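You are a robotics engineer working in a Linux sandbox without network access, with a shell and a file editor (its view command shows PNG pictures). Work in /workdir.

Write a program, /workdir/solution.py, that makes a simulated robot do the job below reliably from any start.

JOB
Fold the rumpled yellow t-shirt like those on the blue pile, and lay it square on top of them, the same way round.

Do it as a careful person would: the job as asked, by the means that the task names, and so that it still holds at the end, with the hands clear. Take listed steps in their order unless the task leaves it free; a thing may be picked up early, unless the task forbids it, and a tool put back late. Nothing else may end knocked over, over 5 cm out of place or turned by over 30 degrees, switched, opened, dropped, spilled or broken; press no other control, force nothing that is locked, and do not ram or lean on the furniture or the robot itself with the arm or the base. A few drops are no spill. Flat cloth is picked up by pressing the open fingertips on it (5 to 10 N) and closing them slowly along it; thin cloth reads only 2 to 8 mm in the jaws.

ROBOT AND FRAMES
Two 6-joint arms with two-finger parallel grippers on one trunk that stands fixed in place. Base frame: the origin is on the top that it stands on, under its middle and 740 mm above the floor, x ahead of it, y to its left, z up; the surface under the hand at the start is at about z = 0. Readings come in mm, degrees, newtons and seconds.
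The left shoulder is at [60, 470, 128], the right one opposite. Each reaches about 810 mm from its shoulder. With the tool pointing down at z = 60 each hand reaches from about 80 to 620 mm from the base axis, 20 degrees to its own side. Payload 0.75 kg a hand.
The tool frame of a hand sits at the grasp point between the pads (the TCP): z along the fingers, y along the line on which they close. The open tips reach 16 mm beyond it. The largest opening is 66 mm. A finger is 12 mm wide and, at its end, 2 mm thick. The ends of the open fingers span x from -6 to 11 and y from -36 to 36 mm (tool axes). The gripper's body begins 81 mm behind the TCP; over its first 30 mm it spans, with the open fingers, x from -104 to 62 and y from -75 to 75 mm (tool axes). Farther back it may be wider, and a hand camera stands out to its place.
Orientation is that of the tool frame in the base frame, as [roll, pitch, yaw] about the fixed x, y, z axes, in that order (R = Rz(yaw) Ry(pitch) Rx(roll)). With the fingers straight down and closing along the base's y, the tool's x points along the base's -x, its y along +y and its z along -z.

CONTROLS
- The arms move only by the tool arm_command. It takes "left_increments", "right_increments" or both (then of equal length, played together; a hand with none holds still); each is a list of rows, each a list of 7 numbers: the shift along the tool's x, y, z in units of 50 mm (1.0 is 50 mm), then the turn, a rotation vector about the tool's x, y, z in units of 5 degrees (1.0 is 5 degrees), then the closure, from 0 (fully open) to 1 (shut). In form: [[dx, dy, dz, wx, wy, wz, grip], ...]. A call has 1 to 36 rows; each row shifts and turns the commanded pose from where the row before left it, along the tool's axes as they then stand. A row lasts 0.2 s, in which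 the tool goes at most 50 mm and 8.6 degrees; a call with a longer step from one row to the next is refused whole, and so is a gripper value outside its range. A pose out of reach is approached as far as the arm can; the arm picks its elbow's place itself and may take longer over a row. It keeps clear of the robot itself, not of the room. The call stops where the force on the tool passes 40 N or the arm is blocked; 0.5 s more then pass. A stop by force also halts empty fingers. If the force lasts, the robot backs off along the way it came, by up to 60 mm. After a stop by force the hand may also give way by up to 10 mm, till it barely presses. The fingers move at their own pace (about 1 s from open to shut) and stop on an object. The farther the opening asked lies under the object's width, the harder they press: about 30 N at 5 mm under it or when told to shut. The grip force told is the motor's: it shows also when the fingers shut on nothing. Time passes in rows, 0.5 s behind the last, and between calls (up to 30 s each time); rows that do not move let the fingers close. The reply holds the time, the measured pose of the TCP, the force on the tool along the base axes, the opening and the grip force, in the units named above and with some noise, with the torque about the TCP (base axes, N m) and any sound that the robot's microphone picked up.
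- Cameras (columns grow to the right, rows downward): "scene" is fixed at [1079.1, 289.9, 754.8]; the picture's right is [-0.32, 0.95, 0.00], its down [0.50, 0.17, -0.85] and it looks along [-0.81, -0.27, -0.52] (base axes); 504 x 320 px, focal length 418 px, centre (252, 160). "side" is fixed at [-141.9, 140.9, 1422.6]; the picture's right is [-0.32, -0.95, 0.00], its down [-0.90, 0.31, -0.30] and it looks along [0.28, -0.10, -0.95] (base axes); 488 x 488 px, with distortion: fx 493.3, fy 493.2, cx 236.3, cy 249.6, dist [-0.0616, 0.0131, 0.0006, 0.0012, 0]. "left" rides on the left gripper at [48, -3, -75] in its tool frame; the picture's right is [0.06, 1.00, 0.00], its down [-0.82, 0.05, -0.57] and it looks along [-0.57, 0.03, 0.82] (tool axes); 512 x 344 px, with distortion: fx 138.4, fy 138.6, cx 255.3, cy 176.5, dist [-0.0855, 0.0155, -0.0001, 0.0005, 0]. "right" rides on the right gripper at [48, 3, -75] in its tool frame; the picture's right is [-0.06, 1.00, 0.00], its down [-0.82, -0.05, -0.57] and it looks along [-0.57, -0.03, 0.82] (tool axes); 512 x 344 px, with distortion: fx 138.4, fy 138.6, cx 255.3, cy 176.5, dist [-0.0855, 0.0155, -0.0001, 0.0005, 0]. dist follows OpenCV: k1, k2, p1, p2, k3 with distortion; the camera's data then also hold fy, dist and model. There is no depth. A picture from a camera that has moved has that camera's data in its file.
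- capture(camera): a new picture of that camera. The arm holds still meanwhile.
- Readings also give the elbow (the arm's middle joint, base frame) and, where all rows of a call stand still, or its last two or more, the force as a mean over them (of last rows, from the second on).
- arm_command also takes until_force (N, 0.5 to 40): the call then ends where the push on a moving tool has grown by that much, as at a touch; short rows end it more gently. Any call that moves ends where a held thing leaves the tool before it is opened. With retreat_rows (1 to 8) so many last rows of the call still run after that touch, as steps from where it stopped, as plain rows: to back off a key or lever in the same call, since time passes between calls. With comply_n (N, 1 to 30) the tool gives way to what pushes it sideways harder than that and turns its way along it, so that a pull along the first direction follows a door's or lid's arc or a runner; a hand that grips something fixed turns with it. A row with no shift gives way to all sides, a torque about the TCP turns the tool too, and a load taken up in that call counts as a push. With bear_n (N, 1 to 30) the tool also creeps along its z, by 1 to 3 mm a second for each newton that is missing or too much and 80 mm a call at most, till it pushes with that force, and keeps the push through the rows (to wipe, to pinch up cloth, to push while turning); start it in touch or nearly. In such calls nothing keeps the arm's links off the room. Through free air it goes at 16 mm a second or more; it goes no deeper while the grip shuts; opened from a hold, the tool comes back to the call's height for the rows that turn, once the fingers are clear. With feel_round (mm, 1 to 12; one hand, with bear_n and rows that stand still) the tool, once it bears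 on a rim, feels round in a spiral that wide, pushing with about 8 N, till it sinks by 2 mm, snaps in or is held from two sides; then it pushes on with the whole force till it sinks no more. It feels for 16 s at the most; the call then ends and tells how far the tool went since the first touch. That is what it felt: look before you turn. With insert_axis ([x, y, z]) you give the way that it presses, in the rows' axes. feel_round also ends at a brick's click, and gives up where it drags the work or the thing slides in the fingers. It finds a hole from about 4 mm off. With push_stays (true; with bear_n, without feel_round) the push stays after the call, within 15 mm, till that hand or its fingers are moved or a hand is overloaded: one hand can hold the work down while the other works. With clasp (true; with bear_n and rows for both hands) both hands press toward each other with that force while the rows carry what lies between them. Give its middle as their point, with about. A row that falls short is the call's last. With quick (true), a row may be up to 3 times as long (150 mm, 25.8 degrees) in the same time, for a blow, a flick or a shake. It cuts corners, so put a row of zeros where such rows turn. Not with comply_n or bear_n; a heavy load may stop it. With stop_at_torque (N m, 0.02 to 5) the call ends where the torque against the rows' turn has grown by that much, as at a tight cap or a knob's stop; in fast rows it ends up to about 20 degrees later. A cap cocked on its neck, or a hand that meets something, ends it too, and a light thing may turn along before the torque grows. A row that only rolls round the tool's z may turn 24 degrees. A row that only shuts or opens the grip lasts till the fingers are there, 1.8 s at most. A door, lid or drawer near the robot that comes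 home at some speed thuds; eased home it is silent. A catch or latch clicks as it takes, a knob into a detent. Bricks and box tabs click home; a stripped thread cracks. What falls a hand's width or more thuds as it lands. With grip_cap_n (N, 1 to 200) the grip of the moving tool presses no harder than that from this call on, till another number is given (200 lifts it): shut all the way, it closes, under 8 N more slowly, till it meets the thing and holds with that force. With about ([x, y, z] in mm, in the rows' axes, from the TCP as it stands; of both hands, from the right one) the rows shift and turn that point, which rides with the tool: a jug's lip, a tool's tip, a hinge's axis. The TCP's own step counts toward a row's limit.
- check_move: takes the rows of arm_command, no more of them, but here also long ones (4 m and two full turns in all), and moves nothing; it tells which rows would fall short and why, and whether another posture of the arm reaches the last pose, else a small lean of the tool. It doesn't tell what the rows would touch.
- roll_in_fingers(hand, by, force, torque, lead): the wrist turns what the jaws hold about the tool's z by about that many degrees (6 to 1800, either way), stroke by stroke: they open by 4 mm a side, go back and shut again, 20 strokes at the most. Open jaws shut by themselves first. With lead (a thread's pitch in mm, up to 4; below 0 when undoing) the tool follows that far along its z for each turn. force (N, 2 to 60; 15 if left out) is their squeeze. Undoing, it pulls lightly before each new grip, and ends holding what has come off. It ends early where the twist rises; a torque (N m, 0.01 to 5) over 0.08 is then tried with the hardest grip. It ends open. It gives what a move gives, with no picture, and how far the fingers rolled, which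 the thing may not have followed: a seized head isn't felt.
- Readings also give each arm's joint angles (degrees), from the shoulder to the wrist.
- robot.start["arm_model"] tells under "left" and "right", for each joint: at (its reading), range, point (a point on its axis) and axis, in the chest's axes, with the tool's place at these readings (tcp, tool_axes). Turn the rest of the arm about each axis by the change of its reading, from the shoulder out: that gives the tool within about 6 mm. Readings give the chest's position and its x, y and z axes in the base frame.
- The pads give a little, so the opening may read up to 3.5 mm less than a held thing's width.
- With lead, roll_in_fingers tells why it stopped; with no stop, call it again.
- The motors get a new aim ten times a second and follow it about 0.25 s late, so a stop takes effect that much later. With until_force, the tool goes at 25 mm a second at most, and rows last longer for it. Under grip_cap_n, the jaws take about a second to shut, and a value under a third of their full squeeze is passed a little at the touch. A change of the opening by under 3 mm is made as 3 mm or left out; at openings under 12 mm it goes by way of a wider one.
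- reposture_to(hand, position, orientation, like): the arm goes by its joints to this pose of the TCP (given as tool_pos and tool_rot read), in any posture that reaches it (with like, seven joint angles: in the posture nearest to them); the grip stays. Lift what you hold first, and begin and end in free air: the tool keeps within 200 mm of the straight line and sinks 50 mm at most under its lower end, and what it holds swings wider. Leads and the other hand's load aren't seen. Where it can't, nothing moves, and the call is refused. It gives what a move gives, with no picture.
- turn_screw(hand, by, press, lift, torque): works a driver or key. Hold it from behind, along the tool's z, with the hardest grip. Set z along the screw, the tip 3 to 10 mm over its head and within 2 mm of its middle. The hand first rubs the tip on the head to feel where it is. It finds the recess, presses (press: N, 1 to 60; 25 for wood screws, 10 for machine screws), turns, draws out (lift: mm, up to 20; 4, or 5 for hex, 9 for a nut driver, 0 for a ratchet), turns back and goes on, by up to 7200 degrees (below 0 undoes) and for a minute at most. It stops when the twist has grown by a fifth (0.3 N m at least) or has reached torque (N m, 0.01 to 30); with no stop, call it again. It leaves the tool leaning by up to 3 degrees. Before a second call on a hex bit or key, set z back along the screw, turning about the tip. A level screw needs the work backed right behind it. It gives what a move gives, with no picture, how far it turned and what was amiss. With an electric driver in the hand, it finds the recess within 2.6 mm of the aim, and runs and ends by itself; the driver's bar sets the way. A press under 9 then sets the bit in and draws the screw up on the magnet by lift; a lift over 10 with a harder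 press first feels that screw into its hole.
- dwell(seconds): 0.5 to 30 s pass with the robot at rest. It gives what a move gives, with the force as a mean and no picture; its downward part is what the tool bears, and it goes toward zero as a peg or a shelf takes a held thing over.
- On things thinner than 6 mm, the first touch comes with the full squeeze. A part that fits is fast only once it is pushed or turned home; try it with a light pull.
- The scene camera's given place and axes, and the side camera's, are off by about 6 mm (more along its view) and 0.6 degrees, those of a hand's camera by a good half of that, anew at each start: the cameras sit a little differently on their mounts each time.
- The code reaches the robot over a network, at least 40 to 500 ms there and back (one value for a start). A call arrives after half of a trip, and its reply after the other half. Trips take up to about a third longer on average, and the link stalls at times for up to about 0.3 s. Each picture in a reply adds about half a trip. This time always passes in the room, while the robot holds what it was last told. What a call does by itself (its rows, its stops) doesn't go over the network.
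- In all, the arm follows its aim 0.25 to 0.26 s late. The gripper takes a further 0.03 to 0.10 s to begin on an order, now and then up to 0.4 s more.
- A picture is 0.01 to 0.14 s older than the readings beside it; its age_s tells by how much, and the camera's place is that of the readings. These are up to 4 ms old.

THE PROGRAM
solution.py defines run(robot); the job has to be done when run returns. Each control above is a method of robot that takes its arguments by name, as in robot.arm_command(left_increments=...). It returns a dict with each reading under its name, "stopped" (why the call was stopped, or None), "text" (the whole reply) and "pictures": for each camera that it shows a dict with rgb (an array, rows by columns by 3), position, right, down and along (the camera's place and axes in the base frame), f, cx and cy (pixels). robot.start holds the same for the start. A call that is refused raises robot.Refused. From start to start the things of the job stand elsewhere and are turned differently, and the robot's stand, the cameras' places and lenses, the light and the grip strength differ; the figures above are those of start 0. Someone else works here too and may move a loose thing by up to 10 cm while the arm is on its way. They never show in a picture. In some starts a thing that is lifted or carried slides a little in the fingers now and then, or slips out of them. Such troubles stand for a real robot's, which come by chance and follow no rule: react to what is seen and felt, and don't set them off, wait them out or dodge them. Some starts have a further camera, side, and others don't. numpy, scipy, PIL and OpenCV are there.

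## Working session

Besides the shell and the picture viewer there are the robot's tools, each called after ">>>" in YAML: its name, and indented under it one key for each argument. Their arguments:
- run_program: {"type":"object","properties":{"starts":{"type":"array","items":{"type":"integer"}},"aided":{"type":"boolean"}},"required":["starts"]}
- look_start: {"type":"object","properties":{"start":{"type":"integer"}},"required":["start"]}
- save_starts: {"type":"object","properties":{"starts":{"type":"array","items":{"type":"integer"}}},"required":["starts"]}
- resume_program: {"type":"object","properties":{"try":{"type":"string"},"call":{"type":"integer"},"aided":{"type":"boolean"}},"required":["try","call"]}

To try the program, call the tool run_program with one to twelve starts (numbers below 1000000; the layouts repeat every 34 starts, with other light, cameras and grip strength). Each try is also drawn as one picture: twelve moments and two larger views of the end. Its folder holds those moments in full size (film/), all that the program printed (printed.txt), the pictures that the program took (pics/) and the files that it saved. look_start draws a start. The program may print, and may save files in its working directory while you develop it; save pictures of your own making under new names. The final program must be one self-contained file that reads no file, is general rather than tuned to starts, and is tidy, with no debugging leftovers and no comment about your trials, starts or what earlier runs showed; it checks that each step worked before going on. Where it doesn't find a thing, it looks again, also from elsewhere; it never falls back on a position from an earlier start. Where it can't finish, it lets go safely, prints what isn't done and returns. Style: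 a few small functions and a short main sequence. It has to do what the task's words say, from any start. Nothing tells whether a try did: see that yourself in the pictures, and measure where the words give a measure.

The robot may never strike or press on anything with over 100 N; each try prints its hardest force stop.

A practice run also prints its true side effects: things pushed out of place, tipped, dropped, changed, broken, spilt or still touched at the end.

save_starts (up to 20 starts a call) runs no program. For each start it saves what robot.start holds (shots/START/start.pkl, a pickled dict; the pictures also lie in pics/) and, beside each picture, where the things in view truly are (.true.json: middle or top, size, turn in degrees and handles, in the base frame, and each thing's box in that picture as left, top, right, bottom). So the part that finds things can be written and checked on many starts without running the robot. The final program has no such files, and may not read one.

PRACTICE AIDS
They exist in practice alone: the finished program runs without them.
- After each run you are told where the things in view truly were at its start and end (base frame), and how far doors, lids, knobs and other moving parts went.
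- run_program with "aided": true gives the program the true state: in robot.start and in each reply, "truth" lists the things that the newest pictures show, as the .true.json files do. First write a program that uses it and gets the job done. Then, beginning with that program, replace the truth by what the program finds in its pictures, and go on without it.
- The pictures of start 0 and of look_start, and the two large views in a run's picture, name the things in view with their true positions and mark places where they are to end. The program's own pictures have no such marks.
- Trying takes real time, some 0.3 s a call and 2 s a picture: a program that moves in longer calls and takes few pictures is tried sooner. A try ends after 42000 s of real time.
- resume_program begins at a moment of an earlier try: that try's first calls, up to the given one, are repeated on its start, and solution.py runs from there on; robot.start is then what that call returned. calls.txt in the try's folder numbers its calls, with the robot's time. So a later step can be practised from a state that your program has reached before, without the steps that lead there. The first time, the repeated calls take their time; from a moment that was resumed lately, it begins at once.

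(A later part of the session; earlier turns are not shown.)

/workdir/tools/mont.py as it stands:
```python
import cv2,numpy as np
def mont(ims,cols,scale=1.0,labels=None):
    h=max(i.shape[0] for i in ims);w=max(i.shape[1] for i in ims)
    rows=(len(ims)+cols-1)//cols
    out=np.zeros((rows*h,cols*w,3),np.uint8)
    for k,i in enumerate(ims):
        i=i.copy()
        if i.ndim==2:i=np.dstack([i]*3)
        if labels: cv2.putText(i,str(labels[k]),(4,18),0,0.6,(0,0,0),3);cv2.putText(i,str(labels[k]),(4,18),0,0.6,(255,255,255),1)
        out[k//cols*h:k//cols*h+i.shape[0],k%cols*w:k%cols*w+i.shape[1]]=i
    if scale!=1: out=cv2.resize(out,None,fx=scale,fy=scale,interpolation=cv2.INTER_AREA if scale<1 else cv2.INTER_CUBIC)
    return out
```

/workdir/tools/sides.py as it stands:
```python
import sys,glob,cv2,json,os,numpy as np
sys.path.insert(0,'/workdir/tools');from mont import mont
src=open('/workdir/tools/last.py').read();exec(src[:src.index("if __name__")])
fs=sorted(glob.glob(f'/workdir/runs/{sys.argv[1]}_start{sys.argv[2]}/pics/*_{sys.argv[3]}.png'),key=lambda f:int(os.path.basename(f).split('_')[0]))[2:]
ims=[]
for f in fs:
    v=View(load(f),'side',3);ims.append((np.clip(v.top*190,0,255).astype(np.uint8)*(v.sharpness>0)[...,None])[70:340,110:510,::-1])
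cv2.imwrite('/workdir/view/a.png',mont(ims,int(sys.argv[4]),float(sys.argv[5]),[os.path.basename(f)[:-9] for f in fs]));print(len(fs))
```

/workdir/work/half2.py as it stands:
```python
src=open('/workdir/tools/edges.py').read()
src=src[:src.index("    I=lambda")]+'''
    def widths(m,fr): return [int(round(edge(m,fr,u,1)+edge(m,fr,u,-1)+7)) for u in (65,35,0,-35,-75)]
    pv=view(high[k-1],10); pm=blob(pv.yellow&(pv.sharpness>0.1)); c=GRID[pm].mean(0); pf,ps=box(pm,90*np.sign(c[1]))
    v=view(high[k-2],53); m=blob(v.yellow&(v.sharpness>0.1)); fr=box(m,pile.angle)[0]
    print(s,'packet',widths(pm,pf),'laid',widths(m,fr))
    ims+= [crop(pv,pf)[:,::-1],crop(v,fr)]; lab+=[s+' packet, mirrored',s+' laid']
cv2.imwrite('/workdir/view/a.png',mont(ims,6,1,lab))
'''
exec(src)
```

>>> run_program:
  starts: [622,623,624,625,626,627,628,629,630,631,632,633]
  aided: false

```text
start 622: the program ran to its end; ended at 543 s after 231 calls; force stops 0; side effects: none; picture: runs/071_start622/film.png
truly, at the start (base frame, mm): yellow t-shirt middle [163.0, -165.0, 28.0], its own corners (two of the hem, then the upper outer ends) [[119.0, -214.0, 2.0], [210.0, -227.0, 2.0], [248.0, -212.0, 1.0], [70.0, -168.0, 1.0]], the middle of its top edge [226.0, -85.0, 2.0], 20% lying open; folded blue t-shirt middle [485.0, -441.0, 31.0], turned -44.0 degrees; folded blue t-shirt middle [491.0, -447.0, 10.0], turned -46.0 degrees
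truly, at the end (base frame, mm): yellow t-shirt middle [476.0, -442.0, 59.0], its own corners (two of the hem, then the upper outer ends) [[505.0, -329.0, 44.0], [562.0, -442.0, 49.0], [473.0, -373.0, 76.0], [529.0, -446.0, 59.0]], the middle of its top edge [547.0, -362.0, 46.0], 25% lying open; folded blue t-shirt middle [483.0, -435.0, 31.0], turned -46.0 degrees; folded blue t-shirt middle [485.0, -437.0, 10.0], turned -48.0 degrees
The shirt is folded and lies on the pile.

start 623: the program ran to its end; ended at 531 s after 264 calls; force stops 0; side effects: none; picture: runs/071_start623/film.png
truly, at the start (base frame, mm): yellow t-shirt middle [278.0, 112.0, 28.0], its own corners (two of the hem, then the upper outer ends) [[317.0, 60.0, 2.0], [348.0, 146.0, 2.0], [341.0, 186.0, 1.0], [262.0, 20.0, 1.0]], the middle of its top edge [212.0, 190.0, 2.0], 20% lying open; folded blue t-shirt middle [512.0, 414.0, 31.0], turned 46.0 degrees; folded blue t-shirt middle [518.0, 420.0, 10.0], turned 44.0 degrees; sale sign middle [332.0, 658.0, 71.0], turned 45.0 degrees
truly, at the end (base frame, mm): yellow t-shirt middle [500.0, 396.0, 54.0], its own corners (two of the hem, then the upper outer ends) [[388.0, 432.0, 53.0], [475.0, 514.0, 48.0], [422.0, 393.0, 51.0], [506.0, 466.0, 62.0]], the middle of its top edge [422.0, 466.0, 45.0], 26% lying open; sale sign middle [332.0, 658.0, 71.0], turned 45.0 degrees; folded blue t-shirt middle [506.0, 403.0, 31.0], turned 45.0 degrees; folded blue t-shirt middle [508.0, 405.0, 10.0], turned 43.0 degrees
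The shirt is folded and lies on the pile.

start 624: the program ran to its end; ended at 348 s after 189 calls; force stops 0; side effects: none; picture: runs/071_start624/film.png
truly, at the start (base frame, mm): yellow t-shirt middle [222.0, -190.0, 28.0], its own corners (two of the hem, then the upper outer ends) [[282.0, -216.0, 2.0], [266.0, -126.0, 2.0], [240.0, -95.0, 1.0], [254.0, -277.0, 1.0]], the middle of its top edge [126.0, -155.0, 2.0], 20% lying open; folded blue t-shirt middle [219.0, 205.0, 31.0], turned 91.0 degrees; folded blue t-shirt middle [220.0, 213.0, 10.0], turned 89.0 degrees
truly, at the end (base frame, mm): yellow t-shirt middle [214.0, 194.0, 56.0], its own corners (two of the hem, then the upper outer ends) [[114.0, 138.0, 43.0], [119.0, 245.0, 48.0], [190.0, 150.0, 51.0], [152.0, 238.0, 65.0]], the middle of its top edge [105.0, 194.0, 43.0], 25% lying open; folded blue t-shirt middle [212.0, 192.0, 31.0], turned 92.0 degrees; folded blue t-shirt middle [209.0, 191.0, 10.0], turned 91.0 degrees
The shirt is folded and lies on the pile.

start 625: the program ran to its end; ended at 1113 s after 532 calls; force stops 0; side effects: none; picture: runs/071_start625/film.png
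truly, at the start (base frame, mm): yellow t-shirt middle [167.0, -79.0, 28.0], its own corners (two of the hem, then the upper outer ends) [[109.0, -109.0, 2.0], [190.0, -154.0, 2.0], [230.0, -153.0, 1.0], [79.0, -49.0, 1.0]], the middle of its top edge [254.0, -26.0, 2.0], 20% lying open; folded blue t-shirt middle [415.0, -370.0, 31.0], turned -44.0 degrees; folded blue t-shirt middle [420.0, -377.0, 10.0], turned -46.0 degrees
truly, at the end (base frame, mm): yellow t-shirt middle [408.0, -365.0, 54.0], its own corners (two of the hem, then the upper outer ends) [[442.0, -245.0, 54.0], [518.0, -337.0, 49.0], [408.0, -295.0, 60.0], [476.0, -374.0, 51.0]], the middle of its top edge [484.0, -294.0, 46.0], 26% lying open; folded blue t-shirt middle [412.0, -359.0, 31.0], turned -45.0 degrees; folded blue t-shirt middle [416.0, -363.0, 10.0], turned -48.0 degrees
The shirt is folded and lies on the pile.

start 626: the program ran to its end; ended at 464 s after 205 calls; force stops 0; side effects: none; picture: runs/071_start626/film.png
truly, at the start (base frame, mm): yellow t-shirt middle [230.0, 131.0, 28.0], its own corners (two of the hem, then the upper outer ends) [[238.0, 66.0, 2.0], [307.0, 127.0, 2.0], [320.0, 166.0, 1.0], [172.0, 58.0, 1.0]], the middle of its top edge [209.0, 231.0, 2.0], 21% lying open; folded blue t-shirt middle [512.0, 414.0, 31.0], turned 46.0 degrees; folded blue t-shirt middle [518.0, 420.0, 10.0], turned 44.0 degrees; sale sign middle [332.0, 658.0, 71.0], turned 45.0 degrees
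truly, at the end (base frame, mm): yellow t-shirt middle [516.0, 400.0, 54.0], its own corners (two of the hem, then the upper outer ends) [[403.0, 425.0, 49.0], [485.0, 499.0, 49.0], [445.0, 399.0, 51.0], [502.0, 460.0, 63.0]], the middle of its top edge [440.0, 481.0, 43.0], 28% lying open; sale sign middle [332.0, 658.0, 71.0], turned 45.0 degrees; folded blue t-shirt middle [511.0, 408.0, 31.0], turned 46.0 degrees; folded blue t-shirt middle [510.0, 408.0, 10.0], turned 45.0 degrees
The shirt is folded and lies on the pile.

start 627: the program ran to its end; ended at 747 s after 328 calls; force stops 0; side effects: none; picture: runs/071_start627/film.png
truly, at the start (base frame, mm): yellow t-shirt middle [279.0, -155.0, 28.0], its own corners (two of the hem, then the upper outer ends) [[214.0, -161.0, 2.0], [272.0, -232.0, 2.0], [310.0, -247.0, 1.0], [208.0, -94.0, 1.0]], the middle of its top edge [380.0, -138.0, 2.0], 21% lying open; folded blue t-shirt middle [521.0, -476.0, 31.0], turned -44.0 degrees; folded blue t-shirt middle [526.0, -483.0, 10.0], turned -46.0 degrees
truly, at the end (base frame, mm): yellow t-shirt middle [518.0, -475.0, 56.0], its own corners (two of the hem, then the upper outer ends) [[552.0, -373.0, 57.0], [621.0, -464.0, 43.0], [520.0, -399.0, 73.0], [579.0, -463.0, 57.0]], the middle of its top edge [608.0, -406.0, 44.0], 26% lying open; folded blue t-shirt middle [518.0, -469.0, 31.0], turned -47.0 degrees; folded blue t-shirt middle [520.0, -470.0, 10.0], turned -49.0 degrees
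The shirt is folded and lies on the pile.

start 628: the program ran to its end; ended at 438 s after 225 calls; force stops 0; side effects: none; picture: runs/071_start628/film.png
truly, at the start (base frame, mm): yellow t-shirt middle [270.0, 119.0, 28.0], its own corners (two of the hem, then the upper outer ends) [[322.0, 80.0, 2.0], [327.0, 172.0, 2.0], [309.0, 208.0, 1.0], [282.0, 27.0, 1.0]], the middle of its top edge [184.0, 174.0, 2.0], 20% lying open; folded blue t-shirt middle [512.0, 414.0, 31.0], turned 46.0 degrees; folded blue t-shirt middle [518.0, 420.0, 10.0], turned 44.0 degrees; sale sign middle [332.0, 658.0, 71.0], turned 45.0 degrees
truly, at the end (base frame, mm): yellow t-shirt middle [513.0, 400.0, 57.0], its own corners (two of the hem, then the upper outer ends) [[412.0, 436.0, 43.0], [479.0, 488.0, 60.0], [460.0, 378.0, 54.0], [513.0, 465.0, 72.0]], the middle of its top edge [437.0, 475.0, 45.0], 25% lying open; sale sign middle [332.0, 658.0, 71.0], turned 45.0 degrees; folded blue t-shirt middle [508.0, 409.0, 31.0], turned 46.0 degrees; folded blue t-shirt middle [510.0, 412.0, 10.0], turned 43.0 degrees
The shirt is folded and lies on the pile.

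start 629: the program ran to its end; ended at 306 s after 151 calls; force stops 0; side effects: none; picture: runs/071_start629/film.png
truly, at the start (base frame, mm): yellow t-shirt middle [202.0, 60.0, 28.0], its own corners (two of the hem, then the upper outer ends) [[222.0, -2.0, 2.0], [278.0, 71.0, 2.0], [284.0, 111.0, 1.0], [158.0, -23.0, 1.0]], the middle of its top edge [162.0, 154.0, 2.0], 20% lying open; folded blue t-shirt middle [441.0, 344.0, 31.0], turned 46.0 degrees; folded blue t-shirt middle [448.0, 349.0, 10.0], turned 44.0 degrees
truly, at the end (base frame, mm): yellow t-shirt middle [423.0, 324.0, 54.0], its own corners (two of the hem, then the upper outer ends) [[295.0, 361.0, 48.0], [413.0, 448.0, 48.0], [354.0, 328.0, 52.0], [431.0, 380.0, 64.0]], the middle of its top edge [350.0, 396.0, 47.0], 28% lying open; sale sign middle [262.0, 587.0, 71.0], turned 45.0 degrees; folded blue t-shirt middle [424.0, 323.0, 31.0], turned 42.0 degrees; folded blue t-shirt middle [425.0, 323.0, 10.0], turned 41.0 degrees
The shirt is folded and lies on the pile.

start 630: the program ran to its end; ended at 310 s after 162 calls; force stops 0; side effects: none; picture: runs/071_start630/film.png
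truly, at the start (base frame, mm): yellow t-shirt middle [203.0, -151.0, 28.0], its own corners (two of the hem, then the upper outer ends) [[138.0, -156.0, 2.0], [195.0, -228.0, 2.0], [233.0, -243.0, 1.0], [133.0, -89.0, 1.0]], the middle of its top edge [303.0, -135.0, 2.0], 20% lying open; folded blue t-shirt middle [485.0, -441.0, 31.0], turned -44.0 degrees; folded blue t-shirt middle [491.0, -447.0, 10.0], turned -46.0 degrees
truly, at the end (base frame, mm): yellow t-shirt middle [481.0, -446.0, 56.0], its own corners (two of the hem, then the upper outer ends) [[508.0, -316.0, 43.0], [577.0, -431.0, 43.0], [474.0, -389.0, 66.0], [547.0, -451.0, 56.0]], the middle of its top edge [559.0, -371.0, 44.0], 25% lying open; folded blue t-shirt middle [486.0, -441.0, 31.0], turned -48.0 degrees; folded blue t-shirt middle [484.0, -439.0, 10.0], turned -47.0 degrees
The shirt is folded and lies on the pile.

start 631: the program ran to its end; ended at 359 s after 194 calls; force stops 0; side effects: none; picture: runs/071_start631/film.png
truly, at the start (base frame, mm): yellow t-shirt middle [183.0, -193.0, 28.0], its own corners (two of the hem, then the upper outer ends) [[141.0, -244.0, 2.0], [233.0, -252.0, 2.0], [270.0, -235.0, 1.0], [90.0, -202.0, 1.0]], the middle of its top edge [241.0, -110.0, 2.0], 21% lying open; folded blue t-shirt middle [485.0, -441.0, 31.0], turned -44.0 degrees; folded blue t-shirt middle [491.0, -447.0, 10.0], turned -46.0 degrees
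truly, at the end (base frame, mm): yellow t-shirt middle [474.0, -452.0, 55.0], its own corners (two of the hem, then the upper outer ends) [[495.0, -344.0, 49.0], [545.0, -437.0, 54.0], [482.0, -366.0, 65.0], [551.0, -460.0, 57.0]], the middle of its top edge [560.0, -369.0, 43.0], 27% lying open; folded blue t-shirt middle [479.0, -434.0, 31.0], turned -45.0 degrees; folded blue t-shirt middle [482.0, -437.0, 10.0], turned -47.0 degrees
The shirt is folded and lies on the pile.

start 632: the program ran to its end; ended at 283 s after 161 calls; force stops 0; side effects: none; picture: runs/071_start632/film.png
truly, at the start (base frame, mm): yellow t-shirt middle [226.0, 137.0, 28.0], its own corners (two of the hem, then the upper outer ends) [[277.0, 96.0, 2.0], [285.0, 187.0, 2.0], [268.0, 224.0, 1.0], [233.0, 44.0, 1.0]], the middle of its top edge [143.0, 196.0, 2.0], 21% lying open; folded blue t-shirt middle [512.0, 414.0, 31.0], turned 46.0 degrees; folded blue t-shirt middle [518.0, 420.0, 10.0], turned 44.0 degrees
truly, at the end (base frame, mm): yellow t-shirt middle [503.0, 406.0, 54.0], its own corners (two of the hem, then the upper outer ends) [[412.0, 445.0, 49.0], [488.0, 519.0, 47.0], [430.0, 407.0, 59.0], [496.0, 478.0, 56.0]], the middle of its top edge [427.0, 492.0, 43.0], 28% lying open; sale sign middle [332.0, 658.0, 71.0], turned 45.0 degrees; folded blue t-shirt middle [499.0, 409.0, 31.0], turned 46.0 degrees; folded blue t-shirt middle [501.0, 412.0, 10.0], turned 44.0 degrees
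The shirt is folded and lies on the pile.

start 633: the program ran to its end; ended at 517 s after 245 calls; force stops 0; side effects: none; picture: runs/071_start633/film.png
truly, at the start (base frame, mm): yellow t-shirt middle [157.0, -238.0, 28.0], its own corners (two of the hem, then the upper outer ends) [[222.0, -250.0, 2.0], [185.0, -166.0, 2.0], [152.0, -142.0, 1.0], [209.0, -316.0, 1.0]], the middle of its top edge [56.0, -228.0, 2.0], 20% lying open; folded blue t-shirt middle [119.0, 205.0, 31.0], turned 91.0 degrees
truly, at the end (base frame, mm): yellow t-shirt middle [114.0, 213.0, 54.0], its own corners (two of the hem, then the upper outer ends) [[22.0, 155.0, 48.0], [13.0, 264.0, 58.0], [60.0, 157.0, 55.0], [64.0, 263.0, 58.0]], the middle of its top edge [10.0, 212.0, 44.0], 27% lying open; folded blue t-shirt middle [119.0, 219.0, 31.0], turned 91.0 degrees; folded blue t-shirt middle [116.0, 223.0, 10.0], turned 90.0 degrees
The shirt is folded and lies on the pile.
```

```bash
cd /workdir; cmp solution.py final_071.py && cmp solution.py runs/071_start622/solution.py && echo "solution.py is the build that ran"; cat > work/j71.py <<'E'
import numpy as np
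D={622:((476,-442),(505,-329),(562,-442),(547,-362),(483,-435),-46,(485,-437),(485,-441),(491,-447)),
623:((500,396),(388,432),(475,514),(422,466),(506,403),45,(508,405),(512,414),(518,420)),
624:((214,194),(114,138),(119,245),(105,194),(212,192),92,(209,191),(219,205),(220,213)),
625:((408,-365),(442,-245),(518,-337),(484,-294),(412,-359),-45,(416,-363),(415,-370),(420,-377)),
626:((516,400),(403,425),(485,499),(440,481),(511,408),46,(510,408),(512,414),(518,420)),
627:((518,-475),(552,-373),(621,-464),(608,-406),(518,-469),-47,(520,-470),(521,-476),(526,-483)),
628:((513,400),(412,436),(479,488),(437,475),(508,409),46,(510,412),(512,414),(518,420)),
629:((423,324),(295,361),(413,448),(350,396),(424,323),42,(425,323),(441,344),(448,349)),
630:((481,-446),(508,-316),(577,-431),(559,-371),(486,-441),-48,(484,-439),(485,-441),(491,-447)),
631:((474,-452),(495,-344),(545,-437),(560,-369),(479,-434),-45,(482,-437),(485,-441),(491,-447)),
632:((503,406),(412,445),(488,519),(427,492),(499,409),46,(501,412),(512,414),(518,420)),
633:((114,213),(22,155),(13,264),(10,212),(119,219),91,(116,223),(119,205),(120,213))}
for s,(m,h1,h2,n,p,y,lo,p0,l0) in D.items():
    a=np.radians(y+90);A=np.array([[np.cos(a),np.sin(a)],[-np.sin(a),np.cos(a)]]);L=lambda q:(A@(np.array(q)-p)).round().astype(int).tolist()
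    print(s,'mid',L(m),'neck',L(n),'hem',L(h1),L(h2),'lower',L(lo),'pile moved',round(np.linalg.norm(np.subtract(p,p0))),round(np.linalg.norm(np.subtract(lo,l0))))
E
python work/j71.py; S=622,623,624,625,626,627,628,629,630,631,632,633; python tools/last.py 071 $S 1 4; cp view/a.png view/end71.png; python tools/edges.py 071 $S; cp view/a.png view/edges71.png; python work/half2.py 071 $S
```

```text
solution.py is the build that ran
622 mid [-10, 0] neck [97, 8] hem [89, 61] [52, -60] lower [0, -3] pile moved 6 12
623 mid [-1, 9] neck [104, 15] hem [104, 63] [100, -57] lower [0, -3] pile moved 13 18
624 mid [-2, -2] neck [107, -6] hem [100, 51] [91, -56] lower [3, 1] pile moved 15 25
625 mid [-7, -1] neck [97, -5] hem [102, 59] [91, -59] lower [0, -6] pile moved 11 15
626 mid [-9, 2] neck [102, -3] hem [89, 63] [82, -47] lower [1, 1] pile moved 6 14
627 mid [-4, -4] neck [109, -15] hem [90, 47] [79, -67] lower [1, -2] pile moved 8 14
628 mid [-10, 3] neck [97, 2] hem [88, 47] [76, -37] lower [1, -4] pile moved 6 11
629 mid [1, 0] neck [104, 6] hem [115, 70] [100, -75] lower [-1, -1] pile moved 27 35
630 mid [-7, 0] neck [101, 3] hem [100, 78] [74, -53] lower [0, 3] pile moved 1 11
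631 mid [-16, -9] neck [103, -11] hem [75, 52] [45, -49] lower [0, -4] pile moved 9 13
632 mid [-5, -1] neck [109, -10] hem [88, 35] [84, -71] lower [1, -4] pile moved 14 19
633 mid [5, 6] neck [109, 5] hem [98, 62] [105, -47] lower [3, -4] pile moved 14 11
622 blue [204, 170] yellow [212, 179] end [214, 181] turn -5 edges collar/left [5, 0] fold/right [3, 9] | extremes [11, -2] [9, 12] | out of own box [3, 1] [2, 1]
623 blue [206, 175] yellow [214, 194] end [218, 191] turn 2 edges collar/left [5, 17] fold/right [3, 2] | extremes [6, 19] [4, 8] | out of own box [7, 2] [0, 8]
624 blue [202, 172] yellow [213, 182] end [215, 185] turn 0 edges collar/left [11, 10] fold/right [0, 1] | extremes [12, 13] [0, 1] | out of own box [6, 1] [-1, -1]
625 blue [205, 171] yellow [211, 187] end [214, 191] turn -6 edges collar/left [5, 9] fold/right [2, 8] | extremes [9, 4] [5, 15] | out of own box [3, 3] [0, 1]
626 blue [201, 172] yellow [214, 195] end [220, 193] turn -1 edges collar/left [3, 16] fold/right [10, 7] | extremes [3, 16] [12, 9] | out of own box [3, 3] [-1, 3]
627 blue [204, 171] yellow [214, 184] end [214, 185] turn -4 edges collar/left [8, -2] fold/right [2, 15] | extremes [9, -4] [6, 21] | out of own box [1, 1] [0, 1]
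628 blue [204, 173] yellow [210, 178] end [216, 182] turn 1 edges collar/left [-1, 9] fold/right [7, -3] | extremes [1, 10] [7, -4] | out of own box [3, 1] [2, 0]
629 blue [207, 177] yellow [211, 202] end [216, 209] turn -2 edges collar/left [8, 17] fold/right [-4, 8] | extremes [8, 16] [-2, 18] | out of own box [4, 2] [0, 5]
630 blue [205, 172] yellow [215, 184] end [222, 188] turn -1 edges collar/left [7, 6] fold/right [3, 5] | extremes [7, 7] [6, 8] | out of own box [1, 5] [1, 1]
631 blue [206, 172] yellow [226, 179] end [229, 182] turn -4 edges collar/left [7, -9] fold/right [12, 16] | extremes [12, -10] [13, 21] | out of own box [3, 1] [0, 1]
632 blue [206, 175] yellow [221, 197] end [226, 195] turn -3 edges collar/left [10, 8] fold/right [6, 14] | extremes [15, 6] [9, 19] | out of own box [3, 2] [0, 2]
633 blue [205, 172] yellow [208, 189] end [214, 190] turn -1 edges collar/left [12, 16] fold/right [-9, 2] | extremes [13, 17] [-8, 5] | out of own box [5, 1] [2, 4]
622 packet [177, 182, 182, 178, 177] laid [178, 181, 180, 175, 166]
623 packet [164, 180, 177, 170, 164] laid [203, 196, 185, 176, 171]
624 packet [170, 182, 172, 172, 170] laid [189, 184, 175, 170, 166]
625 packet [167, 184, 180, 175, 170] laid [191, 189, 180, 174, 166]
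626 packet [173, 178, 177, 177, 178] laid [199, 198, 190, 179, 176]
627 packet [170, 184, 177, 177, 174] laid [188, 186, 177, 171, 169]
628 packet [175, 175, 176, 175, 177] laid [180, 180, 178, 174, 172]
629 packet [175, 184, 175, 175, 180] laid [213, 207, 193, 184, 176]
630 packet [181, 183, 183, 180, 174] laid [190, 182, 174, 170, 166]
631 packet [165, 184, 175, 174, 174] laid [181, 182, 174, 167, 164]
632 packet [184, 180, 182, 177, 172] laid [204, 198, 191, 184, 179]
633 packet [173, 178, 178, 175, 171] laid [196, 190, 183, 176, 169]
```

View /workdir/view/edges71.png

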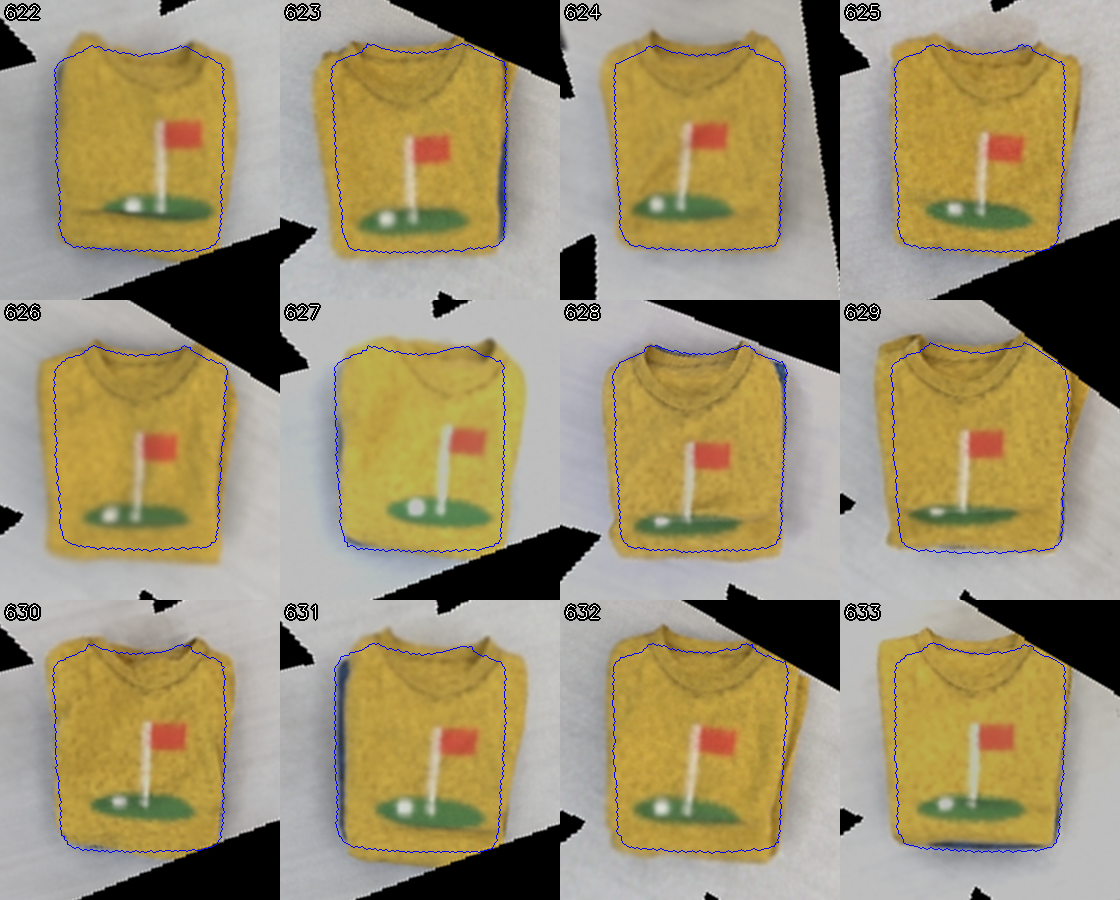

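View /workdir/view/end71.png

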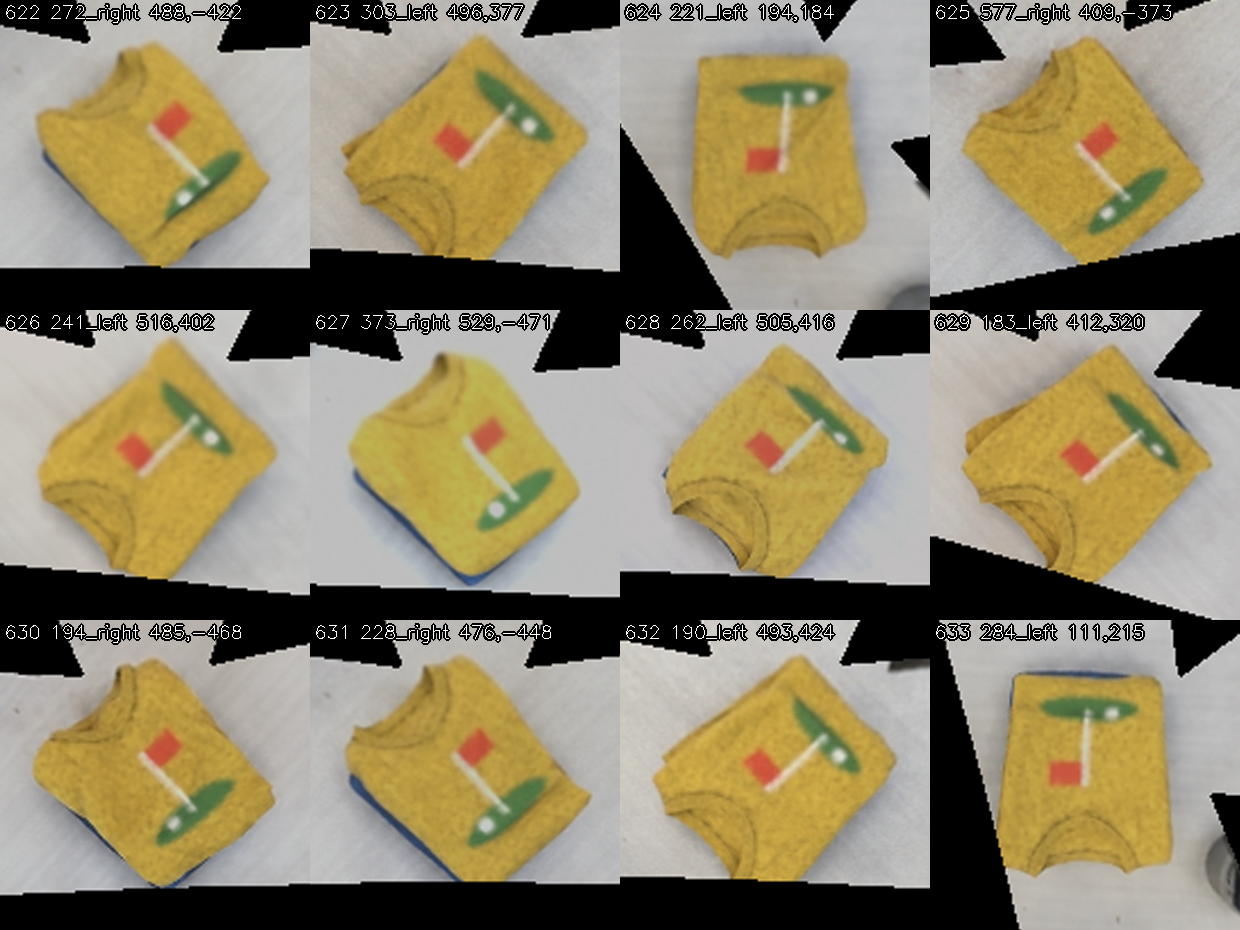

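```bash
cd /workdir; python tools/sides.py 071 625 side 7 0.8 2>&1 | tail -3 || true; ls runs/071_start625/pics | grep -c side.png; cat runs/071_*/printed.txt | sort | uniq -c; grep -n "^ *#\|  # \|print(\|open(\|import \|imwrite\|truth\|START" solution.py; python - <<'E'
import ast,re
s=open('/workdir/solution.py').read();t=ast.parse(s)
names=[n.name for n in ast.walk(t) if isinstance(n,(ast.FunctionDef,ast.ClassDef))]+[x.id for n in t.body if isinstance(n,ast.Assign) for g in n.targets for x in ast.walk(g) if isinstance(x,ast.Name)]
print('unused:',[n for n in set(names) if len(re.findall(r'\b%s\b'%n,s))<2 and n!='run'])
E
```

```text
18
20
     12 The shirt is folded and lies on the pile.
7:from contextlib import suppress
8:from itertools import combinations
10:import cv2
11:import numpy as np
12:from scipy import ndimage
13:from scipy.optimize import least_squares
14:from scipy.spatial import ConvexHull
15:from scipy.spatial.transform import Rotation
20:# Moving the arms
268:# Reading the pictures
460:# Finding the table, the pile and the shirt
644:# Gripping cloth
736:# Spreading the shirt out
1001:# Folding it
1061:# Laying it on the pile
1233:        print("The pile is not quite back in its place.")
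1236:# The job
1270:            print("A step did not work: %s." % trouble)
1277:    print("Not done: %s." % problem if problem else "The shirt is folded and lies on the pile.")
unused: ['__call__']
```

View /workdir/runs/071_start625/film.png

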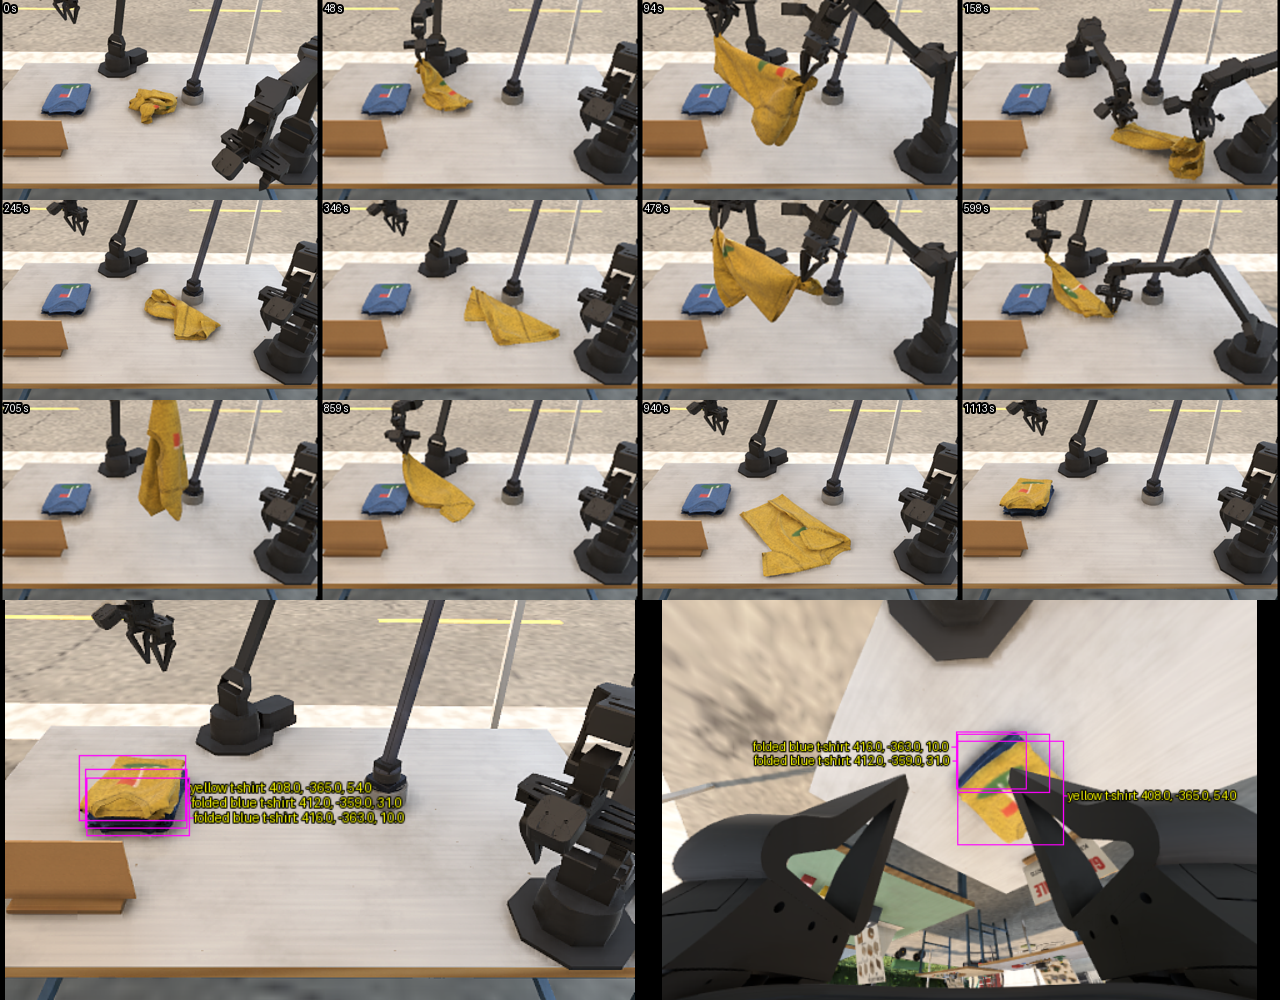

